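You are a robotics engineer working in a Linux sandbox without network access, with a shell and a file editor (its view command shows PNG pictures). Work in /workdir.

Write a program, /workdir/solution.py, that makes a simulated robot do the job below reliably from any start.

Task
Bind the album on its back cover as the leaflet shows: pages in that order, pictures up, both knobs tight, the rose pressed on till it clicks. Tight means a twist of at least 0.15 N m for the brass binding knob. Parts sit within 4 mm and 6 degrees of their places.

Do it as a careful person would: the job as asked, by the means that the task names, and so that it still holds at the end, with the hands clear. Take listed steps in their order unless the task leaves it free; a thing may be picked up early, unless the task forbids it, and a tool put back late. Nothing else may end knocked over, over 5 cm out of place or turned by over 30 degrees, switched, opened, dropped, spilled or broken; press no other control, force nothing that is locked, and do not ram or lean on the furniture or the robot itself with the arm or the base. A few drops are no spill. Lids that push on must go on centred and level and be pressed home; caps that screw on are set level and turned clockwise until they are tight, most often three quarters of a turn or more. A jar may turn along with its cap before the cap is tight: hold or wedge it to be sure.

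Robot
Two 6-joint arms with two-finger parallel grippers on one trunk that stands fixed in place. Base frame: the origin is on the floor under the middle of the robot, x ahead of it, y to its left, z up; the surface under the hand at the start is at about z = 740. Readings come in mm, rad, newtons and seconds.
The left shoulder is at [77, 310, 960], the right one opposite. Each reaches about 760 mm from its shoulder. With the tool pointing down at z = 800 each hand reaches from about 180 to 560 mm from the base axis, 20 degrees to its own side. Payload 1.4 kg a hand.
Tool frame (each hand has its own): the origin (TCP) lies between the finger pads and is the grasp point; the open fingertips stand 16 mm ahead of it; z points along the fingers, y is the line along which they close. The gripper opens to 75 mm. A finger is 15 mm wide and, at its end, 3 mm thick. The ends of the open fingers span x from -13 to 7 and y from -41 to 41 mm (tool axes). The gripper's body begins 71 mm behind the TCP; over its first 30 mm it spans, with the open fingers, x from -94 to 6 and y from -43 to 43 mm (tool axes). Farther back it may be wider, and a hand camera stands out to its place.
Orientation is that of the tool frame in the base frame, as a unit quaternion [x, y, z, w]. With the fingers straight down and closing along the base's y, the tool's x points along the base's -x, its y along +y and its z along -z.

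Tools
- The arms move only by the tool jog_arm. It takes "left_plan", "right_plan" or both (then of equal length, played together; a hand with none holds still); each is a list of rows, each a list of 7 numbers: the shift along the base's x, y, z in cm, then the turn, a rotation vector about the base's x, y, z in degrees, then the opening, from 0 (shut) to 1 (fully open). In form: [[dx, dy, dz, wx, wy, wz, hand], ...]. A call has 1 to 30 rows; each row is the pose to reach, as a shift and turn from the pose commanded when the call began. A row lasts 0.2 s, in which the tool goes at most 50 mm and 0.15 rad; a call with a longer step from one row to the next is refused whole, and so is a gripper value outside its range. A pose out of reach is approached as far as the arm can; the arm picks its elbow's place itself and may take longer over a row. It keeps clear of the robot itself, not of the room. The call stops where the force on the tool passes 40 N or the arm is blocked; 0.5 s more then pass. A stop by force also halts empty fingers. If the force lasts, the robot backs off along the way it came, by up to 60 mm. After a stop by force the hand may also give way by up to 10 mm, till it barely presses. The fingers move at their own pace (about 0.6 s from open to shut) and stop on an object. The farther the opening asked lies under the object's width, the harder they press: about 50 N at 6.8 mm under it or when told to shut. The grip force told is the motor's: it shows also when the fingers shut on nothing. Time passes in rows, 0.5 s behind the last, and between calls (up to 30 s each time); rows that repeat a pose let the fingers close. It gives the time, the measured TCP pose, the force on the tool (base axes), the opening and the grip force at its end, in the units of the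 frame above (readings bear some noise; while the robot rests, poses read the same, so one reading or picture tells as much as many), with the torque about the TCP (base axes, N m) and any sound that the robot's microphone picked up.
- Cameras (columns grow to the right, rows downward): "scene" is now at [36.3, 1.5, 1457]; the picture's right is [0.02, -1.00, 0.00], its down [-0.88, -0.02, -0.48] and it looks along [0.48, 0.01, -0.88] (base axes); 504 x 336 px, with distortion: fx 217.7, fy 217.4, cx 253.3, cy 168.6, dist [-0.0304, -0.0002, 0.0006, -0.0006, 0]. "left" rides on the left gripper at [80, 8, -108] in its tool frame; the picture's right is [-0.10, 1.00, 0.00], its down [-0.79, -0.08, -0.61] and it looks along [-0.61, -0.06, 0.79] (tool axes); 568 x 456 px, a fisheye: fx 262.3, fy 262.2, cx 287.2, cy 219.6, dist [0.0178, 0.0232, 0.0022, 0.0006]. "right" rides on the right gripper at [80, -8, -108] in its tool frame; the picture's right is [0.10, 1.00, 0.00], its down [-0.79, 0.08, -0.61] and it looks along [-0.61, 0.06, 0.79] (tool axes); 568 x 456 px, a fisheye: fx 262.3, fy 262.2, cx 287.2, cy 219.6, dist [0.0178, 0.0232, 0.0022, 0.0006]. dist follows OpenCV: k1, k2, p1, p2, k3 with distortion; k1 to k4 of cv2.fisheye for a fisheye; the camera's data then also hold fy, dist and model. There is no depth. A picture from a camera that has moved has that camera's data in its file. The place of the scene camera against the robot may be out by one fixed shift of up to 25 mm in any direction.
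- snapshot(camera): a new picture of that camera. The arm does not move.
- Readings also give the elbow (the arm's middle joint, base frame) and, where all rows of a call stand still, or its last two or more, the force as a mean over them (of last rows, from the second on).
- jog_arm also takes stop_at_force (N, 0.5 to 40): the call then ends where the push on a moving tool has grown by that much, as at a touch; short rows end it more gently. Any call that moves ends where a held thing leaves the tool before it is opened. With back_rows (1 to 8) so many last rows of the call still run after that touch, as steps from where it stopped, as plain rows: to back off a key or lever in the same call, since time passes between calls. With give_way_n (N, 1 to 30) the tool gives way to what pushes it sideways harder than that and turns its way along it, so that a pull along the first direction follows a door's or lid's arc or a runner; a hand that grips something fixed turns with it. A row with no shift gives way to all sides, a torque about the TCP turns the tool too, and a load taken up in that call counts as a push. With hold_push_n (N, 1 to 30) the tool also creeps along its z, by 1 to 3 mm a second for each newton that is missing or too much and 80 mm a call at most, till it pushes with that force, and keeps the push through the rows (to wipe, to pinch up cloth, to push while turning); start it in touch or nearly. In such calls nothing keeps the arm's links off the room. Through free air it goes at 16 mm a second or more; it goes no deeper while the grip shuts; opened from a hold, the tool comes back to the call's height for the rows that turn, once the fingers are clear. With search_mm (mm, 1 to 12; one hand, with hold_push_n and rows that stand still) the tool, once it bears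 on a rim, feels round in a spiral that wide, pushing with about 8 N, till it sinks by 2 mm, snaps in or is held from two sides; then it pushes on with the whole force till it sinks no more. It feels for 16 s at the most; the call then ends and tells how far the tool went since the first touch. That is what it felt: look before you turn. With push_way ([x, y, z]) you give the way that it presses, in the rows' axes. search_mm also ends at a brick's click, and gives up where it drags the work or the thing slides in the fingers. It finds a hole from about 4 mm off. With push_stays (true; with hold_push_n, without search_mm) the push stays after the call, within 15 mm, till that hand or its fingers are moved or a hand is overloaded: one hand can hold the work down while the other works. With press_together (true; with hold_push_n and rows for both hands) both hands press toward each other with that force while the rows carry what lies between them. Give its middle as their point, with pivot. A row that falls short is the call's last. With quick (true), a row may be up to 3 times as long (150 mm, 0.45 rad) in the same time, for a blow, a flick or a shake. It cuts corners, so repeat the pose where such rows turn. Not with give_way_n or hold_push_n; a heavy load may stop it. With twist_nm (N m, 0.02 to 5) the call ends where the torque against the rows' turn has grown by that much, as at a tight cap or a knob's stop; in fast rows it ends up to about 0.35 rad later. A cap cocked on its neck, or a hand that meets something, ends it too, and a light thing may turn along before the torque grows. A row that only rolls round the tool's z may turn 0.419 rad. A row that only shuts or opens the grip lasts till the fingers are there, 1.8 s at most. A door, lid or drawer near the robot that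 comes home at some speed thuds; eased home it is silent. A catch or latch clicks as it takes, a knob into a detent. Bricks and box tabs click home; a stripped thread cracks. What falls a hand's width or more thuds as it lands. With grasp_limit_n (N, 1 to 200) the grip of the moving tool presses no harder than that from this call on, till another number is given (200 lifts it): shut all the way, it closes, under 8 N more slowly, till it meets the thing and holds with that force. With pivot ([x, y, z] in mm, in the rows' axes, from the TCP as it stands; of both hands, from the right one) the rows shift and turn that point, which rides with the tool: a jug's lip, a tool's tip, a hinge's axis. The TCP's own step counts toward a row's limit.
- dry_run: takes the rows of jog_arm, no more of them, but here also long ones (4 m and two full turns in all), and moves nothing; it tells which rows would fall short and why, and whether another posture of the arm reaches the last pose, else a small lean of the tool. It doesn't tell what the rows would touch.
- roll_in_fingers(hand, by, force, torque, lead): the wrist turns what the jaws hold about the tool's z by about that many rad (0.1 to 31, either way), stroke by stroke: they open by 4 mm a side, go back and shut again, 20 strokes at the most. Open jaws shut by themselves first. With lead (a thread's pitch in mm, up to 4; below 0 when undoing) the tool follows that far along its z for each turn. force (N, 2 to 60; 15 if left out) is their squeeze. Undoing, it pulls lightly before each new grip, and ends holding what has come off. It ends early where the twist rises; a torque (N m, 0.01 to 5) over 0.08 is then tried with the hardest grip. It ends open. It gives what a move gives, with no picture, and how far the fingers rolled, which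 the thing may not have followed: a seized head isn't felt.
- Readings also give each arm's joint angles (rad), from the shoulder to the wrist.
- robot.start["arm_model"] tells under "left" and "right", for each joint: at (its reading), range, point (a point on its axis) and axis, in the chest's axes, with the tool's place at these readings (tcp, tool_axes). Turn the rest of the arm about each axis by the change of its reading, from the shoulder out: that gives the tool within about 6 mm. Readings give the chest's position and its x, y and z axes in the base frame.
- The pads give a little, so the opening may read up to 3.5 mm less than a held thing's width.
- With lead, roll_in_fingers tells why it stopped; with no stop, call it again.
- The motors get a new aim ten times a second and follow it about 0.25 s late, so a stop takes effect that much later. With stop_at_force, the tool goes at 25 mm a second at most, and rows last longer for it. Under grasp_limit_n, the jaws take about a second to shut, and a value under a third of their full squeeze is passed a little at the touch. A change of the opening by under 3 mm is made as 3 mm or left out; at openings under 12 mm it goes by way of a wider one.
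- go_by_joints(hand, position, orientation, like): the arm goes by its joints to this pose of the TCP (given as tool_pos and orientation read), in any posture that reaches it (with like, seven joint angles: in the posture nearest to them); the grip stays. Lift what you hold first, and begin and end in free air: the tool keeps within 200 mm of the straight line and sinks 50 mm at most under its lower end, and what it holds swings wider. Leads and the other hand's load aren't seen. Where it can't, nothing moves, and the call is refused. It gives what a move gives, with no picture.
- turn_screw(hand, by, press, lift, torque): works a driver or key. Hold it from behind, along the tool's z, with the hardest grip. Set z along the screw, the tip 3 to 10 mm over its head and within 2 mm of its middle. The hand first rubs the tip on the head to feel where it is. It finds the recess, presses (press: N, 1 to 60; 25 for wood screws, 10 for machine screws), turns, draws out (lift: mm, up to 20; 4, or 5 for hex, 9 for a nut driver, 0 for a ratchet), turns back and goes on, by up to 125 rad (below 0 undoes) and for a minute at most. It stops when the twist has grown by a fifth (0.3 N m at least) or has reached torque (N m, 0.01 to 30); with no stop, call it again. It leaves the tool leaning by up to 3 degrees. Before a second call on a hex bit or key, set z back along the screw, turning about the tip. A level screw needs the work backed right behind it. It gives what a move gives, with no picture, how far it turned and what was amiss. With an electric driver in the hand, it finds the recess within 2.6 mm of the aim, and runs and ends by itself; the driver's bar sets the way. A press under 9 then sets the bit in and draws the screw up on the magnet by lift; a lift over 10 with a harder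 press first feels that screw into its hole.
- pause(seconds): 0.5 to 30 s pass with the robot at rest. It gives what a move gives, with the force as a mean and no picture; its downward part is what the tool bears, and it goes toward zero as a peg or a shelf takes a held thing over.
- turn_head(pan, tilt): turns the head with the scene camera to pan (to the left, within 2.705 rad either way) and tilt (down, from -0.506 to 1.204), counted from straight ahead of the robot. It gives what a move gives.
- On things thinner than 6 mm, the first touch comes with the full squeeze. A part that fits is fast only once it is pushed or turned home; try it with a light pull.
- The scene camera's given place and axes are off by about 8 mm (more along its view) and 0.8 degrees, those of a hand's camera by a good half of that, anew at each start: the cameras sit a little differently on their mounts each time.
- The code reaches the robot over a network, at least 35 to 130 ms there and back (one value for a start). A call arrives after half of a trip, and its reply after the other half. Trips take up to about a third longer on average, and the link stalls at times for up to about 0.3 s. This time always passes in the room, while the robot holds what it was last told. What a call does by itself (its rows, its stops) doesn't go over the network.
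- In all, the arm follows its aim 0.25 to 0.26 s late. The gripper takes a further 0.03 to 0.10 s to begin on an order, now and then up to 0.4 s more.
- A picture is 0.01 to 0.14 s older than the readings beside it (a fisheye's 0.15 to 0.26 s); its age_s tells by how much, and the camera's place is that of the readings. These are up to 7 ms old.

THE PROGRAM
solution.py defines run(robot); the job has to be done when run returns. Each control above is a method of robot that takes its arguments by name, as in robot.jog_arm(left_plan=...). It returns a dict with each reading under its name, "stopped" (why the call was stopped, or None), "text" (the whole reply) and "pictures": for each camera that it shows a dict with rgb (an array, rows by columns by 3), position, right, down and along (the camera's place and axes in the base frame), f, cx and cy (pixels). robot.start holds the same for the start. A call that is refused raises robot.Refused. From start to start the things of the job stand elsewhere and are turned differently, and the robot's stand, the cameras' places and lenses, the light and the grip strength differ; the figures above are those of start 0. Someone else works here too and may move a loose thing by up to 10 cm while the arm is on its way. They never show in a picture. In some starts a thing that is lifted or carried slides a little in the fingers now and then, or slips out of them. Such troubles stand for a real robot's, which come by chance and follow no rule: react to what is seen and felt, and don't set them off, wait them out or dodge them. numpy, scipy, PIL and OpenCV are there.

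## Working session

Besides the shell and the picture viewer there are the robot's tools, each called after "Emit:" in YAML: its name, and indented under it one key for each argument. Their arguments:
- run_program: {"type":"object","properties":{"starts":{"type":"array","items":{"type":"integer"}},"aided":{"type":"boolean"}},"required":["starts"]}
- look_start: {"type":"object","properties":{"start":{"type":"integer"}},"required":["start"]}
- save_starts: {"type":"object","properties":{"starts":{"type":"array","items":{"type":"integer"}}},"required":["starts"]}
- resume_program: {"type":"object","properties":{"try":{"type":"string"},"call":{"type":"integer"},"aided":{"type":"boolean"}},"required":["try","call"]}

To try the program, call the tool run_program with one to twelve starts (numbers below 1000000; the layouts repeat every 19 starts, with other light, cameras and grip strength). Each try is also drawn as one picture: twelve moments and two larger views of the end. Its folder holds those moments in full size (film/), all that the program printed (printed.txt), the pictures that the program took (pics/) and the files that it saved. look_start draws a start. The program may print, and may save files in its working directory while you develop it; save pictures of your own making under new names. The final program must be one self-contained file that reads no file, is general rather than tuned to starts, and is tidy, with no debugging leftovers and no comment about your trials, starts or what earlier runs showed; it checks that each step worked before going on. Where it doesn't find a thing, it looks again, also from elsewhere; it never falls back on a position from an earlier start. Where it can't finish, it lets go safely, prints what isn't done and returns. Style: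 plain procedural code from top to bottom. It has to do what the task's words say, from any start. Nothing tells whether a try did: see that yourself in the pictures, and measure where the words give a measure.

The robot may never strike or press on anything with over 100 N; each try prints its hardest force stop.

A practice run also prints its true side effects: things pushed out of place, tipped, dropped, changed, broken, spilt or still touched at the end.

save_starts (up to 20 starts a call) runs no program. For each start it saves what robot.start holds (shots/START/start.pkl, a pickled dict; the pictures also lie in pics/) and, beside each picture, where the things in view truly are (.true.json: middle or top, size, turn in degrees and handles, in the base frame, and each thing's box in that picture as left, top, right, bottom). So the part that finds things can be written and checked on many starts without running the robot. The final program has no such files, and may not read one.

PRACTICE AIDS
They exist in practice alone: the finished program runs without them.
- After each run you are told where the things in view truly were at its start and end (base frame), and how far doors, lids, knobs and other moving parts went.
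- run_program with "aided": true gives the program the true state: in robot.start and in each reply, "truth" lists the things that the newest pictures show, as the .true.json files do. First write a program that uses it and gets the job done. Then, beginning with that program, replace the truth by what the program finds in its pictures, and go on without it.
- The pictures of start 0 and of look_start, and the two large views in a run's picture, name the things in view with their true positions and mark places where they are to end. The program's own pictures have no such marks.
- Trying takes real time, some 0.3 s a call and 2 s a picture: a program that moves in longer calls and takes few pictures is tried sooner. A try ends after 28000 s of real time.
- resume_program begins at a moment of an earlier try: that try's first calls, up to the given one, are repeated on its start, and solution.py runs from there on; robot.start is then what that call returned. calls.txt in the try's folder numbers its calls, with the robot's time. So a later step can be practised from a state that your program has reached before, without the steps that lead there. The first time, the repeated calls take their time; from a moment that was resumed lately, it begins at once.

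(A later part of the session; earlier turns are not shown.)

Emit:
run_program:
  starts: [43,45,39,40,41,42]
  aided: true

```text
start 43: the program ran to its end; ended at 1215 s after 669 calls; force stops 2, the hardest at 44 N; side effects: none; picture: runs/031_start43/film.png
truly, at the start (base frame, mm): red album page middle [492.0, -206.0, 753.0], turned -95.0 degrees; wooden spacer ring middle [479.0, 203.0, 752.0], turned 90.0 degrees; wooden spacer ring middle [380.0, -63.0, 752.0], turned 23.0 degrees; teal album page middle [295.0, 320.0, 753.0], turned -90.0 degrees; wooden spacer ring middle [252.0, 192.0, 752.0], turned 55.0 degrees; wooden spacer ring middle [311.0, 80.0, 752.0], turned -16.0 degrees; yellow album page middle [445.0, 320.0, 753.0], turned -90.0 degrees; wooden spacer ring middle [381.0, -279.0, 752.0], turned 173.0 degrees; wooden spacer ring middle [245.0, 56.0, 752.0], turned 73.0 degrees; purple front cover middle [280.0, -94.0, 757.0], turned -87.0 degrees; brass binding knob middle [438.0, 527.0, 751.0], turned 59.0 degrees; brass binding knob middle [524.0, 503.0, 754.0], turned 91.0 degrees; white cover rose middle [468.0, -335.0, 752.0], turned -163.0 degrees; album project board middle [355.0, 100.0, 746.0], turned -90.0 degrees; back cover middle [400.0, 100.0, 772.0], turned -90.0 degrees; album leaflet middle [642.0, 102.0, 873.0], turned -89.0 degrees
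truly, at the end (base frame, mm): red album page middle [349.0, 58.0, 760.0], turned -25.0 degrees; teal album page middle [349.0, 58.0, 771.0], turned -26.0 degrees; yellow album page middle [349.0, 59.0, 782.0], turned -26.0 degrees; purple front cover middle [351.0, 60.0, 796.0], turned -25.0 degrees; brass binding knob middle [425.0, 167.0, 754.0], turned -178.0 degrees; brass binding knob middle [307.0, 117.0, 801.0], turned -14.0 degrees; white cover rose middle [468.0, -335.0, 752.0], turned -163.0 degrees; album project board middle [355.0, 100.0, 746.0], turned -90.0 degrees; folded teal t-shirt middle [521.0, -709.0, 770.0], turned -89.0 degrees; folded teal t-shirt middle [526.0, -704.0, 750.0], turned -91.0 degrees; back cover middle [350.0, 60.0, 775.0], turned -25.0 degrees
Step 2: the fingers missed the ring.
Step 3: the ring has moved.
Step 8: the ring isn't where it was.
Step 11: the knob doesn't go on.
Step 11: the knob isn't where it was.
Step 11: the knob isn't where it was.
Step 11: the knob isn't in its place.
Step 11: the way to the knob is blocked.
Step 11: the knob isn't where it was.
Step 11: the knob isn't where it was.
Step 11: the knob isn't where it was.
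Step 11: the knob isn't where it was.
Step 11: the knob isn't where it was.
Step 11: the knob isn't where it was.
Step 11: the knob isn't where it was.
Step 11: the knob isn't where it was.
Not done: knob, knob, rose.

start 45: the program crashed; ended at 922 s after 569 calls; force stops 0; side effects: none; picture: runs/031_start45/film.png
truly, at the start (base frame, mm): red album page middle [507.0, -173.0, 753.0], turned 92.0 degrees; wooden spacer ring middle [298.0, 186.0, 752.0], turned -140.0 degrees; wooden spacer ring middle [300.0, 246.0, 752.0], turned -93.0 degrees; teal album page middle [295.0, 370.0, 753.0], turned -90.0 degrees; wooden spacer ring middle [480.0, 208.0, 752.0], turned -172.0 degrees; wooden spacer ring middle [262.0, 63.0, 752.0], turned 84.0 degrees; yellow album page middle [445.0, 370.0, 753.0], turned -90.0 degrees; wooden spacer ring middle [224.0, 146.0, 752.0], turned -171.0 degrees; wooden spacer ring middle [245.0, 263.0, 752.0], turned 72.0 degrees; purple front cover middle [295.0, -70.0, 757.0], turned -90.0 degrees; brass binding knob middle [473.0, 538.0, 754.0], turned -77.0 degrees; brass binding knob middle [531.0, 579.0, 750.0], turned 44.0 degrees; white cover rose middle [411.0, -244.0, 758.0], turned -24.0 degrees; album project board middle [355.0, 150.0, 746.0], turned -90.0 degrees; back cover middle [400.0, 150.0, 772.0], turned -90.0 degrees; album leaflet middle [653.0, 146.0, 873.0], turned -96.0 degrees
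truly, at the end (base frame, mm): red album page middle [400.0, 151.0, 757.0], turned -91.0 degrees; teal album page middle [400.0, 150.0, 768.0], turned -90.0 degrees; yellow album page middle [397.0, 150.0, 779.0], turned -93.0 degrees; purple front cover middle [401.0, 151.0, 794.0], turned -91.0 degrees; brass binding knob middle [433.0, 213.0, 795.0], turned 117.0 degrees; brass binding knob middle [369.0, 214.0, 795.0], turned -74.0 degrees; white cover rose middle [411.0, -244.0, 758.0], turned -24.0 degrees; back cover middle [400.0, 150.0, 772.0], turned -91.0 degrees; album project board middle [355.0, 150.0, 746.0], turned -90.0 degrees; album leaflet middle [653.0, 146.0, 873.0], turned -96.0 degrees; folded teal t-shirt middle [521.0, -659.0, 770.0], turned -89.0 degrees; folded teal t-shirt middle [527.0, -653.0, 750.0], turned -91.0 degrees
Traceback (most recent call last):
  File "solution.py", line 1941, in run
    try: _run(Logged(robot))
         ~~~~^^^^^^^^^^^^^^^
  File "solution.py", line 1899, in run
    missing = bind_album(robot)
  File "solution.py", line 1882, in bind_album
    if not do_step(robot, index, kind, place):
           ~~~~~~~^^^^^^^^^^^^^^^^^^^^^^^^^^^
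  File "solution.py", line 1840, in do_step
    check_album(robot)
    ~~~~~~~~~~~^^^^^^^
  File "solution.py", line 1753, in check_album
    measure_album(pics)
    ~~~~~~~~~~~~~^^^^^^
  File "solution.py", line 1215, in measure_album
    T, share = fit_near(pics, world["album"], "album", [1.2, 1.2, 0.02, 0.02, 0.02, 0.7])
               ~~~~~~~~^^^^^^^^^^^^^^^^^^^^^^^^^^^^^^^^^^^^^^^^^^^^^^^^^^^^^^^^^^^^^^^^^^
  File "solution.py", line 1131, in fit_near
    close, far = (fit_pose(pics, T, kind, doubt, reaches) for reaches in ((5, 3, 2, 2), (14, 8, 5, 3, 2, 2)))
    ^^^^^^^^^^
  File "solution.py", line 1131, in <genexpr>
    close, far = (fit_pose(pics, T, kind, doubt, reaches) for reaches in ((5, 3, 2, 2), (14, 8, 5, 3, 2, 2)))
                  ~~~~~~~~^^^^^^^^^^^^^^^^^^^^^^^^^^^^^^^
  File "solution.py", line 1116, in fit_pose
    points, pixels, normals = visible_outline(pic, T, kind)
                              ~~~~~~~~~~~~~~~^^^^^^^^^^^^^^
  File "solution.py", line 1093, in visible_outline
    seen = sample(pic["free"].astype(np.float32), pixels[None])[0] > 0.99
           ~~~~~~^^^^^^^^^^^^^^^^^^^^^^^^^^^^^^^^^^^^^^^^^^^^^^
  File "solution.py", line 454, in sample
    return cv2.remap(image, pixels[..., 0], pixels[..., 1], cv2.INTER_CUBIC if smooth else cv2.INTER_LINEAR)
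           ~~~~~~~~~^^^^^^^^^^^^^^^^^^^^^^^^^^^^^^^^^^^^^^^^^^^^^^^^^^^^^^^^^^^^^^^^^^^^^^^^^^^^^^^^^^^^^^^^
cv2.error: OpenCV(4.12.0) /io/opencv/modules/imgproc/src/imgwarp.cpp:1703: error: (-215:Assertion failed) !_map1.empty() in function 'remap'

start 39: the program ran to its end; ended at 1177 s after 687 calls; force stops 0; side effects: none; picture: runs/031_start39/film.png
truly, at the start (base frame, mm): red album page middle [495.0, -220.0, 753.0], turned -90.0 degrees; wooden spacer ring middle [309.0, 101.0, 752.0], turned 68.0 degrees; wooden spacer ring middle [306.0, -131.0, 752.0], turned -163.0 degrees; teal album page middle [345.0, 220.0, 753.0], turned -90.0 degrees; wooden spacer ring middle [396.0, 326.0, 752.0], turned -126.0 degrees; wooden spacer ring middle [360.0, -95.0, 752.0], turned -135.0 degrees; yellow album page middle [495.0, 220.0, 753.0], turned -90.0 degrees; wooden spacer ring middle [366.0, -39.0, 752.0], turned -108.0 degrees; wooden spacer ring middle [549.0, -44.0, 752.0], turned 86.0 degrees; purple front cover middle [338.0, -273.0, 757.0], turned 76.0 degrees; brass binding knob middle [490.0, 402.0, 754.0], turned -25.0 degrees; brass binding knob middle [539.0, 96.0, 754.0], turned 110.0 degrees; white cover rose middle [508.0, -393.0, 758.0], turned 85.0 degrees; album project board middle [405.0, 0.0, 746.0], turned -90.0 degrees; back cover middle [450.0, 0.0, 772.0], turned -90.0 degrees; album leaflet middle [706.0, -49.0, 873.0], turned -88.0 degrees
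truly, at the end (base frame, mm): red album page middle [451.0, 1.0, 757.0], turned -89.0 degrees; teal album page middle [452.0, 1.0, 768.0], turned -89.0 degrees; yellow album page middle [450.0, 2.0, 779.0], turned -90.0 degrees; purple front cover middle [449.0, 2.0, 794.0], turned -90.0 degrees; brass binding knob middle [481.0, 64.0, 795.0], turned 3.0 degrees; brass binding knob middle [417.0, 64.0, 795.0], turned 143.0 degrees; white cover rose middle [449.0, -23.0, 806.0], turned 54.0 degrees
Step 3: the ring has moved.
Step 3: the ring isn't where it was.
Step 10: the front cover isn't where it was.
The album is bound, both knobs are tight and the rose has clicked.

start 40: the program crashed; ended at 1365 s after 794 calls; force stops 0; side effects: none; picture: runs/031_start40/film.png
truly, at the start (base frame, mm): red album page middle [545.0, -220.0, 753.0], turned -90.0 degrees; wooden spacer ring middle [396.0, -141.0, 752.0], turned -88.0 degrees; wooden spacer ring middle [429.0, 339.0, 752.0], turned -159.0 degrees; teal album page middle [395.0, 220.0, 753.0], turned -90.0 degrees; wooden spacer ring middle [453.0, 114.0, 752.0], turned -74.0 degrees; wooden spacer ring middle [376.0, 119.0, 752.0], turned 99.0 degrees; yellow album page middle [602.0, 407.0, 753.0], turned -97.0 degrees; wooden spacer ring middle [341.0, -70.0, 752.0], turned 149.0 degrees; wooden spacer ring middle [425.0, -363.0, 752.0], turned 103.0 degrees; purple front cover middle [396.0, -249.0, 757.0], turned -91.0 degrees; brass binding knob middle [440.0, 404.0, 754.0], turned 95.0 degrees; brass binding knob middle [598.0, 93.0, 754.0], turned 128.0 degrees; white cover rose middle [557.0, -419.0, 758.0], turned 72.0 degrees; album project board middle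 [455.0, 0.0, 746.0], turned -90.0 degrees; back cover middle [500.0, 0.0, 772.0], turned -90.0 degrees; album leaflet middle [732.0, -103.0, 873.0], turned -92.0 degrees
truly, at the end (base frame, mm): red album page middle [499.0, 1.0, 757.0], turned -91.0 degrees; teal album page middle [500.0, 1.0, 768.0], turned -90.0 degrees; yellow album page middle [499.0, 0.0, 779.0], turned -92.0 degrees; purple front cover middle [500.0, 0.0, 794.0], turned -92.0 degrees; brass binding knob middle [533.0, 63.0, 794.0], turned -134.0 degrees; brass binding knob middle [469.0, 63.0, 795.0], turned 122.0 degrees; white cover rose middle [557.0, -419.0, 758.0], turned 72.0 degrees; album project board middle [455.0, 0.0, 746.0], turned -90.0 degrees; back cover middle [500.0, 0.0, 772.0], turned -91.0 degrees; album leaflet middle [732.0, -103.0, 873.0], turned -92.0 degrees
Step 9: the ring slid in the fingers.
Step 11: the knob doesn't get tight.
[591 952s] STOPPED stopped in row 8 (left hand): the held thing left the tool; the commanded pose is now the 
Step 11: the knob doesn't get tight.
Step 11: the knob doesn't get tight.
Traceback (most recent call last):
  File "solution.py", line 1941, in run
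    try: _run(Logged(robot))
         ~~~~^^^^^^^^^^^^^^^
  File "solution.py", line 1899, in run
    missing = bind_album(robot)
  File "solution.py", line 1882, in bind_album
    if not do_step(robot, index, kind, place):
           ~~~~~~~^^^^^^^^^^^^^^^^^^^^^^^^^^^
  File "solution.py", line 1840, in do_step
    check_album(robot)
    ~~~~~~~~~~~^^^^^^^
  File "solution.py", line 1753, in check_album
    measure_album(pics)
    ~~~~~~~~~~~~~^^^^^^
  File "solution.py", line 1215, in measure_album
    T, share = fit_near(pics, world["album"], "album", [1.2, 1.2, 0.02, 0.02, 0.02, 0.7])
               ~~~~~~~~^^^^^^^^^^^^^^^^^^^^^^^^^^^^^^^^^^^^^^^^^^^^^^^^^^^^^^^^^^^^^^^^^^
  File "solution.py", line 1131, in fit_near
    close, far = (fit_pose(pics, T, kind, doubt, reaches) for reaches in ((5, 3, 2, 2), (14, 8, 5, 3, 2, 2)))
    ^^^^^^^^^^
  File "solution.py", line 1131, in <genexpr>
    close, far = (fit_pose(pics, T, kind, doubt, reaches) for reaches in ((5, 3, 2, 2), (14, 8, 5, 3, 2, 2)))
                  ~~~~~~~~^^^^^^^^^^^^^^^^^^^^^^^^^^^^^^^
  File "solution.py", line 1116, in fit_pose
    points, pixels, normals = visible_outline(pic, T, kind)
                              ~~~~~~~~~~~~~~~^^^^^^^^^^^^^^
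  File "solution.py", line 1093, in visible_outline
    seen = sample(pic["free"].astype(np.float32), pixels[None])[0] > 0.99
           ~~~~~~^^^^^^^^^^^^^^^^^^^^^^^^^^^^^^^^^^^^^^^^^^^^^^
  File "solution.py", line 454, in sample
    return cv2.remap(image, pixels[..., 0], pixels[..., 1], cv2.INTER_CUBIC if smooth else cv2.INTER_LINEAR)
           ~~~~~~~~~^^^^^^^^^^^^^^^^^^^^^^^^^^^^^^^^^^^^^^^^^^^^^^^^^^^^^^^^^^^^^^^^^^^^^^^^^^^^^^^^^^^^^^^^
cv2.error: OpenCV(4.12.0) /io/opencv/modules/imgproc/src/imgwarp.cpp:1703: error: (-215:Assertion failed) !_map1.empty() in function 'remap'

start 41: the program ran to its end; ended at 1151 s after 719 calls; force stops 0; side effects: none; picture: runs/031_start41/film.png
truly, at the start (base frame, mm): red album page middle [545.0, -220.0, 753.0], turned -90.0 degrees; wooden spacer ring middle [596.0, -37.0, 752.0], turned -169.0 degrees; wooden spacer ring middle [419.0, -81.0, 752.0], turned -91.0 degrees; teal album page middle [396.0, 307.0, 753.0], turned -97.0 degrees; wooden spacer ring middle [333.0, -177.0, 752.0], turned -69.0 degrees; wooden spacer ring middle [323.0, 73.0, 752.0], turned -103.0 degrees; yellow album page middle [545.0, 220.0, 753.0], turned -90.0 degrees; wooden spacer ring middle [351.0, -86.0, 752.0], turned -161.0 degrees; wooden spacer ring middle [398.0, 62.0, 752.0], turned 109.0 degrees; purple front cover middle [401.0, -294.0, 757.0], turned -96.0 degrees; brass binding knob middle [588.0, 351.0, 754.0], turned 59.0 degrees; brass binding knob middle [511.0, 376.0, 754.0], turned 158.0 degrees; white cover rose middle [558.0, -353.0, 758.0], turned -153.0 degrees; album project board middle [455.0, 0.0, 746.0], turned -90.0 degrees; back cover middle [500.0, 0.0, 772.0], turned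 -90.0 degrees
truly, at the end (base frame, mm): red album page middle [500.0, 1.0, 757.0], turned -91.0 degrees; teal album page middle [500.0, 0.0, 768.0], turned -91.0 degrees; yellow album page middle [499.0, 0.0, 779.0], turned -91.0 degrees; purple front cover middle [500.0, 0.0, 794.0], turned -91.0 degrees; brass binding knob middle [469.0, 64.0, 795.0], turned 19.0 degrees; brass binding knob middle [533.0, 63.0, 795.0], turned 96.0 degrees; white cover rose middle [500.0, -25.0, 806.0], turned -124.0 degrees
[481 684s] STOPPED stopped in row 8 (left hand): the held thing left the tool; the commanded pose is now the 
Step 12: the knob slipped out of the fingers.
[617 998s] STOPPED stopped in row 18 (left hand): the held thing left the tool; the commanded pose is now the
The album is bound, both knobs are tight and the rose has clicked.

start 42: the program crashed; ended at 1157 s after 711 calls; force stops 1, the hardest at 40 N; side effects: none; picture: runs/031_start42/film.png
truly, at the start (base frame, mm): red album page middle [558.0, -178.0, 753.0], turned -90.0 degrees; wooden spacer ring middle [422.0, 107.0, 752.0], turned -19.0 degrees; wooden spacer ring middle [329.0, -39.0, 752.0], turned -105.0 degrees; teal album page middle [395.0, 220.0, 753.0], turned -90.0 degrees; wooden spacer ring middle [446.0, -104.0, 752.0], turned 178.0 degrees; wooden spacer ring middle [341.0, 106.0, 752.0], turned 126.0 degrees; yellow album page middle [635.0, 317.0, 752.0], turned 77.0 degrees; wooden spacer ring middle [347.0, 10.0, 752.0], turned -54.0 degrees; wooden spacer ring middle [480.0, -227.0, 752.0], turned 93.0 degrees; purple front cover middle [395.0, -220.0, 757.0], turned -90.0 degrees; brass binding knob middle [534.0, 418.0, 754.0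], turned -77.0 degrees; brass binding knob middle [564.0, 147.0, 754.0], turned -103.0 degrees; white cover rose middle [392.0, -364.0, 758.0], turned 145.0 degrees; album project board middle [455.0, 0.0, 746.0], turned -90.0 degrees; back cover middle [500.0, 0.0, 772.0], turned -90.0 degrees
truly, at the end (base frame, mm): red album page middle [499.0, 1.0, 757.0], turned -91.0 degrees; teal album page middle [499.0, 0.0, 768.0], turned -91.0 degrees; yellow album page middle [500.0, 0.0, 779.0], turned -91.0 degrees; purple front cover middle [502.0, 1.0, 794.0], turned -90.0 degrees; brass binding knob middle [533.0, 63.0, 795.0], turned -122.0 degrees; brass binding knob middle [469.0, 64.0, 795.0], turned -87.0 degrees; white cover rose middle [392.0, -364.0, 758.0], turned 145.0 degrees; album project board middle [455.0, 0.0, 746.0], turned -90.0 degrees; back cover middle [500.0, 0.0, 772.0], turned -91.0 degrees; album leaflet middle [735.0, -95.0, 873.0], turned -89.0 degrees
Step 8: the ring slid in the fingers.
[538 837s] STOPPED stopped in row 14 (left hand): the held thing left the tool; the commanded pose is now the
Traceback (most recent call last):
  File "solution.py", line 1941, in run
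    try: _run(Logged(robot))
         ~~~~^^^^^^^^^^^^^^^
  File "solution.py", line 1899, in run
    missing = bind_album(robot)
  File "solution.py", line 1882, in bind_album
    if not do_step(robot, index, kind, place):
           ~~~~~~~^^^^^^^^^^^^^^^^^^^^^^^^^^^
  File "solution.py", line 1840, in do_step
    check_album(robot)
    ~~~~~~~~~~~^^^^^^^
  File "solution.py", line 1753, in check_album
    measure_album(pics)
    ~~~~~~~~~~~~~^^^^^^
  File "solution.py", line 1215, in measure_album
    T, share = fit_near(pics, world["album"], "album", [1.2, 1.2, 0.02, 0.02, 0.02, 0.7])
               ~~~~~~~~^^^^^^^^^^^^^^^^^^^^^^^^^^^^^^^^^^^^^^^^^^^^^^^^^^^^^^^^^^^^^^^^^^
  File "solution.py", line 1131, in fit_near
    close, far = (fit_pose(pics, T, kind, doubt, reaches) for reaches in ((5, 3, 2, 2), (14, 8, 5, 3, 2, 2)))
    ^^^^^^^^^^
  File "solution.py", line 1131, in <genexpr>
    close, far = (fit_pose(pics, T, kind, doubt, reaches) for reaches in ((5, 3, 2, 2), (14, 8, 5, 3, 2, 2)))
                  ~~~~~~~~^^^^^^^^^^^^^^^^^^^^^^^^^^^^^^^
  File "solution.py", line 1116, in fit_pose
    points, pixels, normals = visible_outline(pic, T, kind)
                              ~~~~~~~~~~~~~~~^^^^^^^^^^^^^^
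  File "solution.py", line 1093, in visible_outline
    seen = sample(pic["free"].astype(np.float32), pixels[None])[0] > 0.99
           ~~~~~~^^^^^^^^^^^^^^^^^^^^^^^^^^^^^^^^^^^^^^^^^^^^^^
  File "solution.py", line 454, in sample
    return cv2.remap(image, pixels[..., 0], pixels[..., 1], cv2.INTER_CUBIC if smooth else cv2.INTER_LINEAR)
           ~~~~~~~~~^^^^^^^^^^^^^^^^^^^^^^^^^^^^^^^^^^^^^^^^^^^^^^^^^^^^^^^^^^^^^^^^^^^^^^^^^^^^^^^^^^^^^^^^
cv2.error: OpenCV(4.12.0) /io/opencv/modules/imgproc/src/imgwarp.cpp:1703: error: (-215:Assertion failed) !_map1.empty() in function 'remap'
```

```bash
cd /workdir; ls; ls runs 2>/dev/null | tail -20; wc -l src/*; cat build.sh; cat dev/tr.sh
```

```text
__pycache__
build.sh
dev
lst.py
lst2.py
pics
runs
shots
solution.py
src
start0
025_start11
026_start11
027_start19
027_start24
027_start30
027_start34
028_start34
029_start34
030_start19
030_start24
030_start26
030_start30
030_start31
030_start37
031_start39
031_start40
031_start41
031_start42
031_start43
031_start45
  148 src/a_head.py
  263 src/b_arm.py
  308 src/c_cam.py
   92 src/d_setup.py
   45 src/dev.py
  417 src/e_parts.py
  184 src/f_plan.py
  311 src/g_act.py
  187 src/z_main.py
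 1955 total
#!/bin/bash
# ./build.sh MAIN  -> dev build with logging
cd /workdir; cat src/[a-y]_*.py ${1:-src/z_main.py} src/dev.py > solution.py; python3 -m py_compile solution.py
#!/bin/bash
# dev/tr.sh RUN a b [grep -E pattern]: trace lines of calls a..b
awk -v a=$2 -v b=$3 '{n=substr($1,2)+0; if(n>=a&&n<=b) print}' /workdir/runs/$1/trace.txt | grep -v " cell \| look " | grep -E "${4:-.}" | cut -c1-150
```

```bash
cd /workdir; cat src/a_head.py src/b_arm.py
```

```text
"""Bind the board album: thread pages and spacer rings on the posts, screw on the knobs, press on the rose.

Lengths are in mm. A pose is a 4x4 matrix. The hand cameras are located on the grid of the project board,
so all things are measured in one frame that does not depend on the arms' readings.
"""
import cv2
import numpy as np
from scipy.optimize import linprog
from scipy.spatial.transform import Rotation

SIDE = {"left": 1, "right": -1}
JOINTS = [0, 1, 3, 4, 5, 6]
STIFFNESS = np.array([80.0, 80, 80, 10, 10, 10])
OPENING = 75.0
TABLE_Z = 740.0
BOARD_Z = 748.0
BOARD_HALF = np.array([170.0, 420.0])
BOARD_FROM_JIG = np.array([-45.0, 0.0])
LABEL_AT, LABEL_HALF = np.array([-152.0, -368.0]), np.array([11.0, 44.0])
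GRID = 20.0
WOOD = [0.15, -0.55], [0.5, -0.12]
TRAVEL_Z = 836.0
CLEAR_Z = 818.0
LAG = np.array([0, 0, 2.8])
NEAREST_X = 150.0
LEAFLET_SLOPE = 0.45
UP = np.array([0.0, 0.0, 1.0])
# Outline of a finger as its camera sees it: tool x, thickness outward from the pad, tool z.
FINGER = np.array([[9.7, 14, -35], [8.8, 6.3, -13.7], [6.9, 2.8, 16], [6.9, 0, 16], [-6.1, 0, 16], [-40.8, 0, -35]])

# Points on the shut fingers, and on the gripper's body and camera, in the tool frame.
FINGER_POINTS = np.array([[x, side * y, z] for z, thick, xs in ((16, 3, (-6, 0, 7)), (8, 4, (-11, 7)), (0, 5, (-17, -4, 8)),
                                                               (-15, 7, (-27, -9, 9)), (-35, 14, (-41, -15, 10)))
                          for x in xs for y in (0.1, thick) for side in (-1, 1)])
BULK_POINTS = np.array([[x, y, -71.0] for x in (-94, -60, -27, 6) for y in (-45, 0, 45)]
                       + [[x, y, z] for x, z in ((58, -100), (80, -98), (100, -112)) for y in (-25, 0, 25)])
GRIP_STYLES = np.array([[pitch, lift] for pitch in (-30, -20, -10, 0, 5, 10, 15, 20, 25, 30, 35, 40) for lift in (0, 2.5)])
RELAY_COST = 6.0

JIG_HALF = np.array([68.0, 91.0])
COVER_HALF = np.array([57.5, 80.0])
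COVER_SLAB = 4.0
HOLES = np.array([[32.0, 63.0], [-32.0, 63.0]])
# A post is a shaft with a collar, over which it narrows to its tip. Heights are above the board.
SHAFT_RADIUS, COLLAR_RADIUS, TIP_RADIUS = 2.4, 3.0, 2.0
COLLAR_Z, POST_TOP = 41.5, 48.5
# A knob starts this high on its thread, which has a lead of 1 mm. It is turned this far as it is set on,
# and in the end to this twist (N m).
THREAD_START, FIRST_TURN, TIGHT = 5.7, 60, 0.24
PLAQUE_AT = np.array([0.0, -25.0])
PLAQUE_HALF = np.array([30.0, 25.0])
STUD_RADIUS = 2.5
# The rose as flat balls: height of the middle, radius and half thickness.
BLOSSOM, ROSE_HEART, ROSE_BASE = (12.7, 19.0, 7.7), (15.0, 6.0, 3.0), (2.8, 7.5, 4.0)
PETAL_TINT, PETAL_SPREAD = np.array([0.11, -0.07]), np.array([0.075, 0.15])
# A part's pose has its origin in the middle of its underside. tint is its colour against the board's.
# ledges are where it can catch on its way down: height above the board, play, and how far it sinks once past.
PAGE = dict(count=1, half=np.array([54.0, 76.0]), slab=3.0, plaque=11.0, height=11.0, hole=4.0, grip_z=4.5, room=22,
            ledges=[(POST_TOP, 2.0, 2), (COLLAR_Z, 1.0, 2)])
PARTS = {
    "red page": dict(PAGE, tint=(0.8, -0.07)),
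    "teal page": dict(PAGE, tint=(-0.58, 0.0)),
    "yellow page": dict(PAGE, tint=(0.25, -0.9)),
    "front cover": dict(PAGE, half=COVER_HALF, slab=4.0, plaque=12.0, height=18.0, hole=3.5, grip_z=5.5, tint=(0.29, 0.42),
                        ledges=[(POST_TOP, 1.5, 2), (COLLAR_Z, 0.5, 2)]),
    "ring": dict(count=6, radius=9.0, height=8.0, rim=(8.9, 0.8, 7.2), bore=(3.5, 7.2, 7.2), grip_z=1.5, room=14, rights_from=45,
                 ledges=[(POST_TOP, 1.6, 2), (COLLAR_Z, 0.6, 2)]),
    "knob": dict(count=2, radius=12.0, height=12.0, rim=(11.5, 0.0, 10.6), grip_z=2.5, room=16, rights_from=45,
                 ledges=[(POST_TOP, 1.3, 0.9)]),
    "rose": dict(count=1, radius=17.5, height=20.0, grip_z=5.0, room=20, rights_from=10, ledges=[(55.0, 2.2, 2.5)]),
}
FLAT_DOUBT = [1.5, 1.5, 0.02, 0.02, 0.02, 0.02]

arms = {}
world = dict(loose=[], placed=[], mirages=[], clicked=False)


class Setback(Exception):
    """A step didn't work and has to be taken up anew."""


def require(condition, trouble):
    if not condition:
        raise Setback(trouble)


# ---------------------------------------------------------------- poses

def pose(place, yaw=0.0):
    T = np.eye(4)
    T[:3, :3] = Rotation.from_euler("z", yaw, degrees=True).as_matrix()
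    T[:3, 3] = place
    return T


def hand_pose(place, yaw, pitch=0.0):
    """Fingers down, leaning by pitch so that they point away from the camera's side."""
    T = pose(place, yaw)
    T[:3, :3] = T[:3, :3] @ Rotation.from_euler("y", 180 - pitch, degrees=True).as_matrix()
    return T


def nudge(T, step):
    """Shift a pose by step[:3] and turn it about its own origin by the rotation vector step[3:]."""
    N = T.copy()
    N[:3, 3] += step[:3]
    if len(step) == 6:
        N[:3, :3] = Rotation.from_rotvec(step[3:]).as_matrix() @ T[:3, :3]
    return N


def gap(T, T0):
    """The step that nudges T0 to T."""
    return np.r_[T[:3, 3] - T0[:3, 3], Rotation.from_matrix(T[:3, :3] @ T0[:3, :3].T).as_rotvec()]


def apply(T, points):
    return np.asarray(points, float) @ T[:3, :3].T + T[:3, 3]


def inverse(T):
    return np.linalg.inv(T)


def frame(axes, place):
    u, _, vt = np.linalg.svd(np.array(axes, float).T)
    T = np.eye(4)
    T[:3, :3] = u @ vt
    T[:3, 3] = place
    return T


def length(v):
    return np.linalg.norm(v, axis=-1)


def wrap(angle, period=360.0):
    return (angle + period / 2) % period - period / 2


def yaw_of(T):
    return np.degrees(np.arctan2(T[1, 0], T[0, 0]))


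def tilt_of(T):
    return np.degrees(np.arccos(np.clip(T[2, 2], -1, 1)))


# ---------------------------------------------------------------- arm model

def set_up_arm(start, hand):
    model = start["arm_model"][hand]
    chest = np.array(start["chest position"], float)
    axes = np.array(model["axis"])[JOINTS]
    arm = dict(hand=hand, at=np.array(model["at"])[JOINTS], limits=np.array(model["range"])[JOINTS],
               points=np.array(model["point"])[JOINTS] + chest, axes=axes / length(axes)[:, None],
               home=frame(model["tool_axes"], model["tcp"] + chest), opening=OPENING,
               samples=[], errors=0 * ERROR_PRIOR, doubt=np.diag(ERROR_PRIOR ** 2), local=None, load=None, parked=False)
    arm["told_mount"] = arm["mount"] = told_mount(hand)
    measure_links(arm)
    arms[hand] = arm
    note_readings(start)
    arm["command"] = arm["read"]


def told_mount(hand):
    place = np.array([80.0, 8 * SIDE[hand], -108])
    along = np.array([0, 0, -4.0]) - place
    along /= length(along)
    right = np.array([place[1], -place[0], 0]) / -length(place[:2])
    return frame([right, np.cross(along, right), along], place)


def note_readings(reply):
    world["clicked"] |= any(word in str(reply.get("heard")) for word in ("snap", "click"))
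    for hand, arm in arms.items():
        T = np.eye(4)
        T[:3, :3] = Rotation.from_quat(reply[hand + "_orientation"]).as_matrix()
        T[:3, 3] = reply[hand + "_tool_pos"]
        arm.update(read=T, q=np.array(reply[hand + "_joint angles"])[JOINTS], width=reply[hand + "_gripper_width"],
                   force=np.array(reply.get(hand + "_mean force", reply[hand + "_force"])),
                   moment=np.array(reply[hand + "_moment"]))


def kinematics(arm, q):
    """Tool pose, Jacobian and joint places at joint angles q."""
    R, t = np.eye(3), np.zeros(3)
    axes, places = np.empty((6, 3)), np.empty((6, 3))
    turns = Rotation.from_rotvec(arm["axes"] * (q - arm["at"])[:, None]).as_matrix()
    for j, (axis, point, turn) in enumerate(zip(arm["axes"], arm["points"], turns)):
        axes[j], places[j] = R @ axis, R @ point + t
        t = t + R @ (point - turn @ point)
        R = R @ turn
    T = np.eye(4)
    T[:3, :3], T[:3, 3] = R, t
    T = T @ arm["home"]
    return T, np.vstack([np.cross(axes, T[:3, 3] - places).T, axes.T]), places


def measure_links(arm):
    """The arm's links in its own plane, as complex numbers, with the arm pointing ahead and the tool down."""
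    q = arm["at"] * [0, 1, 1, 1, 0, 0] + [0, 0, 0, 0, np.pi / 2, 0]
    T, jacobian, _ = kinematics(arm, q)
    q[3] += np.arctan2(T[0, 2], -T[2, 2]) * np.sign(jacobian[4, 3])
    T, jacobian, places = kinematics(arm, q)
    wrist = np.r_[places[5, :2], places[4, 2]]
    flat = np.vstack([places[:4], wrist])[:, [0, 2]] @ [1, 1j]
    arm.update(square_q=q, square=T[:3, :3], wrist=apply(inverse(T), wrist), shoulder=flat[1] - flat[0].real,
               links=np.diff(flat[1:]), signs=np.sign(jacobian[[5, 4, 4, 4, 3, 5], range(6)]))


def solve_joints(arm, T):
    """Joint angles that put the tool at a pose, or at each of a stack of poses; NaN where it is out of reach."""
    poses = np.reshape(T, (-1, 4, 4))
    wrist = poses[:, :3, :3] @ arm["wrist"] + poses[:, :3, 3]
    out = (wrist[:, :2] - arm["points"][0, :2]) @ [1, 1j]
    facing = Rotation.from_rotvec(-np.angle(out)[:, None] * UP)
    pitch, lean, roll = (facing * Rotation.from_matrix(poses[:, :3, :3] @ arm["square"].T)).as_euler("YXZ").T
    upper, fore, drop = arm["links"]
    span = np.abs(out) + 1j * wrist[:, 2] - drop * np.exp(-1j * pitch) - arm["shoulder"]
    cosine = (np.abs(span) ** 2 - abs(upper) ** 2 - abs(fore) ** 2) / (2 * abs(upper) * abs(fore))
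    elbow = np.arccos(np.clip(cosine, -1, 1)) + np.angle(fore / upper)
    shoulder = np.angle((upper + fore * np.exp(-1j * elbow)) / span)
    turns = np.stack([np.angle(out), shoulder, elbow, pitch - shoulder - elbow, lean, roll], 1)
    q = arm["square_q"] + turns * arm["signs"]
    q[(np.abs(cosine) > 1) | np.any((q < arm["limits"][:, 0]) | (q > arm["limits"][:, 1]), 1)] = np.nan
    return q.reshape(*np.shape(T)[:-2], 6)


# Joint offsets, sag of four joints under gravity, place of the base, what is left of the camera's mounting,
# and shifts that grow with each joint's angle.
ERROR_PRIOR = np.r_[np.radians([1.5, 1, 1, 4, 4, 4]), 0.02, 0.02, 0.05, 0.05, 15, 15, 8, 1, 1, 1, np.radians([0.4] * 3),
                    np.repeat([12, 12, 12, 12, 6, 1], 3)]
ERROR_NOISE = np.r_[0.8, 0.8, 0.8, np.radians([0.2] * 3)]


def error_terms(arm, q):
    """How each error of the arm moves the true tool away from where it is read."""
    T, jacobian, places = kinematics(arm, q)
    lever = np.cross(jacobian[3:].T, apply(T, [-44, 0, -130]) - places)[:, 2] / 1000
    shift = np.eye(6)[:, :3]
    return np.hstack([jacobian, (jacobian * lever)[:, 1:5], shift, np.kron(np.eye(2), T[:3, :3]),
                      np.kron(q - [0, 0.7, 1.2, 1, np.pi / 2, 0], shift)])


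def reading_error(arm, q):
    error = error_terms(arm, q) @ arm["errors"]
    if arm["local"] is not None:
        near_q, rest = arm["local"]
        error = error + rest * np.exp(-np.sum((q - near_q) ** 2) / 0.3)
    return error


def true_tool(arm):
    return nudge(arm["read"], reading_error(arm, arm["q"]))


def command_for(arm, T):
    """The pose to command so that the true tool stands at T, or None where that is out of reach."""
    command = T
    for _ in range(4):
        q = solve_joints(arm, command)
        if np.isnan(q[0]):
            return None
        last, command = command, nudge(T, -reading_error(arm, q))
    return last


def reach_for(arm, T):
    command = command_for(arm, T)
    require(command is not None, "a pose is out of reach")
    return command


def learn_errors(arm):
    """Fit the arm's errors to all camera poses measured so far."""
    information, pull = np.diag(ERROR_PRIOR ** -2), 0
    to_tool = inverse(arm["mount"])
    for q, terms, read, camera in arm["samples"]:
        error = gap(camera @ to_tool, read)
        weighted = terms.T / ERROR_NOISE ** 2
        information, pull = information + weighted @ terms, pull + weighted @ error
    arm["doubt"] = np.linalg.inv(information)
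    arm["errors"] = arm["doubt"] @ pull
    arm["local"] = q, error - terms @ arm["errors"]


# ---------------------------------------------------------------- moving

def send(robot, arm, commands, opening=None, **options):
    """Play commanded poses. Returns whether they were played to the end."""
    if opening is not None:
        arm["opening"] = float(np.clip(opening, 0, OPENING))
    for first in range(0, len(commands), 30):
        part = commands[first:first + 30]
        steps = [gap(T, arm["command"]) for T in part]
        rows = [[float(v) for v in (*(s[:3] / 10), *np.degrees(s[3:]), arm["opening"] / OPENING)] for s in steps]
        reply = robot.jog_arm(**{arm["hand"] + "_plan": rows}, **options)
        note_readings(reply)
        arm["stopped"] = reply["stopped"] or ""
        whole = not arm["stopped"] and "out of reach" not in reply["text"]
        arm["command"] = part[-1] if whole else arm["read"]
        if arm["load"] and ("left the tool" in arm["stopped"] or arm["width"] < arm["load"]["width"] - 6):
            thing, arm["load"] = arm["load"], None
            world["lost"] = thing["kind"], (true_tool(arm) @ thing["in_hand"] @ pose(UP * PARTS[thing["kind"]]["height"] / 2))[:3, 3]
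            raise Setback(f"the {thing['kind']} slipped out of the fingers")
        if not whole:
            return False
    return True


def fill_rows(start, poses, stride=45.0):
    """Put poses in between, so that no row is too long."""
    rows = []
    for T in poses:
        step = gap(T, start)
        count = int(max(length(step[:3]) / stride, length(step[3:]) / 0.14)) + 1
        rows += [nudge(start, step * k / count) for k in range(1, count + 1)]
        start = T
    return rows


def hand_outline(arm):
    """Outer points of the hand and of what it holds, in the tool frame."""
    points = [FINGER_POINTS + np.sign(FINGER_POINTS) * [0, arm["opening"] / 2, 0], BULK_POINTS]
    if arm["load"]:
        for T, half, radius, _ in blocks_of(dict(arm["load"], pose=arm["load"]["in_hand"])):
            points.append(apply(T, [[x, y, 0] * np.r_[half + radius, 0] for x in (-1, 1) for y in (-1, 1)]))
    return np.vstack(points)


def keep_clear(arm, command, wall=True):
    """Raise a commanded pose over the album and draw it back from the leaflet, within the arm's reach."""
    q = solve_joints(arm, command)
    points = apply(nudge(command, reading_error(arm, arm["q"] if np.isnan(q[0]) else q)), hand_outline(arm))
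    rise = max(0, CLEAR_Z - points[:, 2].min())
    back = max(0, beyond_leaflet(points + rise * UP).max() + 12) if wall and "board" in world else 0
    command = nudge(command, [-back, 0, rise])
    inward = np.r_[arm["points"][0, :2] - command[:2, 3], 0]
    for pull in range(0, 60, 5):
        T = nudge(command, inward * pull / length(inward))
        if solve_joints(arm, T)[2] > 0.4:
            return T
    return command


def swing(arm, T0, T1):
    """Poses from T0 to T1 along the joints, no lower than the line between the ends."""
    q0, q1 = solve_joints(arm, np.array([T0, T1]))
    q0 = arm["q"] if np.isnan(q0[0]) else q0
    count = int(max(length(gap(T1, T0)[:3]) / 36, np.abs(q1 - q0).max() / 0.11)) + 1
    poses = [T0]
    for share in np.arange(1, count) / count:
        T = kinematics(arm, q0 + share * (q1 - q0))[0]
        T[2, 3] = max(T[2, 3], T0[2, 3] + share * (T1[2, 3] - T0[2, 3]))
        poses.append(T)
    return poses + [T1]


def travel(robot, arm, T, opening=None):
    """Rise, swing across and sink to the true pose T, with the other arm out of the way. Returns whether it got there."""
    end = command_for(arm, T)
    if end is None:
        return False
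    for other in arms.values():
        if other is not arm and not other["parked"] and "board" in world:
            arm["parked"] = True
            park(robot, other)
    arm["parked"] = False
    for _ in range(3):
        start, over = keep_clear(arm, arm["command"], False), keep_clear(arm, end, False)
        way = [keep_clear(arm, T) for T in swing(arm, start, over)]
        whole = send(robot, arm, fill_rows(arm["command"], [start, *way, over, over, end]), opening)
        lag = gap(arm["read"], arm["command"])
        if arm["stopped"] or whole and length(lag[:3]) < 14 and length(lag[3:]) < 0.035:
            return whole
        arm["command"] = arm["read"]
    return False


def park(robot, arm):
    side = SIDE[arm["hand"]]
    arm["parked"] = travel(robot, arm, hand_pose([270, 430 * side, 960], 20 * side), OPENING)


def slide(robot, arm, step, opening=None, **options):
    """Shift the tool in a straight line from where it is commanded. Returns whether it went all the way."""
    return send(robot, arm, fill_rows(arm["command"], [nudge(arm["command"], step)], 15), opening, **options)


def set_fingers(robot, arm, opening, **options):
    send(robot, arm, [arm["command"]] * 2, opening, **options)


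def come_down(robot, arm, command, point, **options):
    """Sink onto a commanded pose, always by the same stroke, so that the joints' friction acts alike each time."""
    out = np.r_[command[:2, 3] - arm["points"][0, :2], 0]
    turn = 0.045 * out / length(out) + 0.03 * UP
    high = nudge(command, 18 * UP)
    rocked = nudge(high, np.r_[np.cross(turn, high[:3, 3] - apply(high, point)), turn])
    rows = fill_rows(arm["command"], [rocked, rocked] + [nudge(command, z * UP) for z in (18, 12, 7, 3, 0)])
    return send(robot, arm, rows, **options)


def pressing(arm, command, force):
    """The command under which the soft joints press straight down with this force, while the tool stays where it is."""
    q = solve_joints(arm, command)
    T, jacobian, _ = kinematics(arm, arm["q"] if np.isnan(q[0]) else q)
    return nudge(command, jacobian @ (jacobian[2] * -force / 1000 / STIFFNESS))
```

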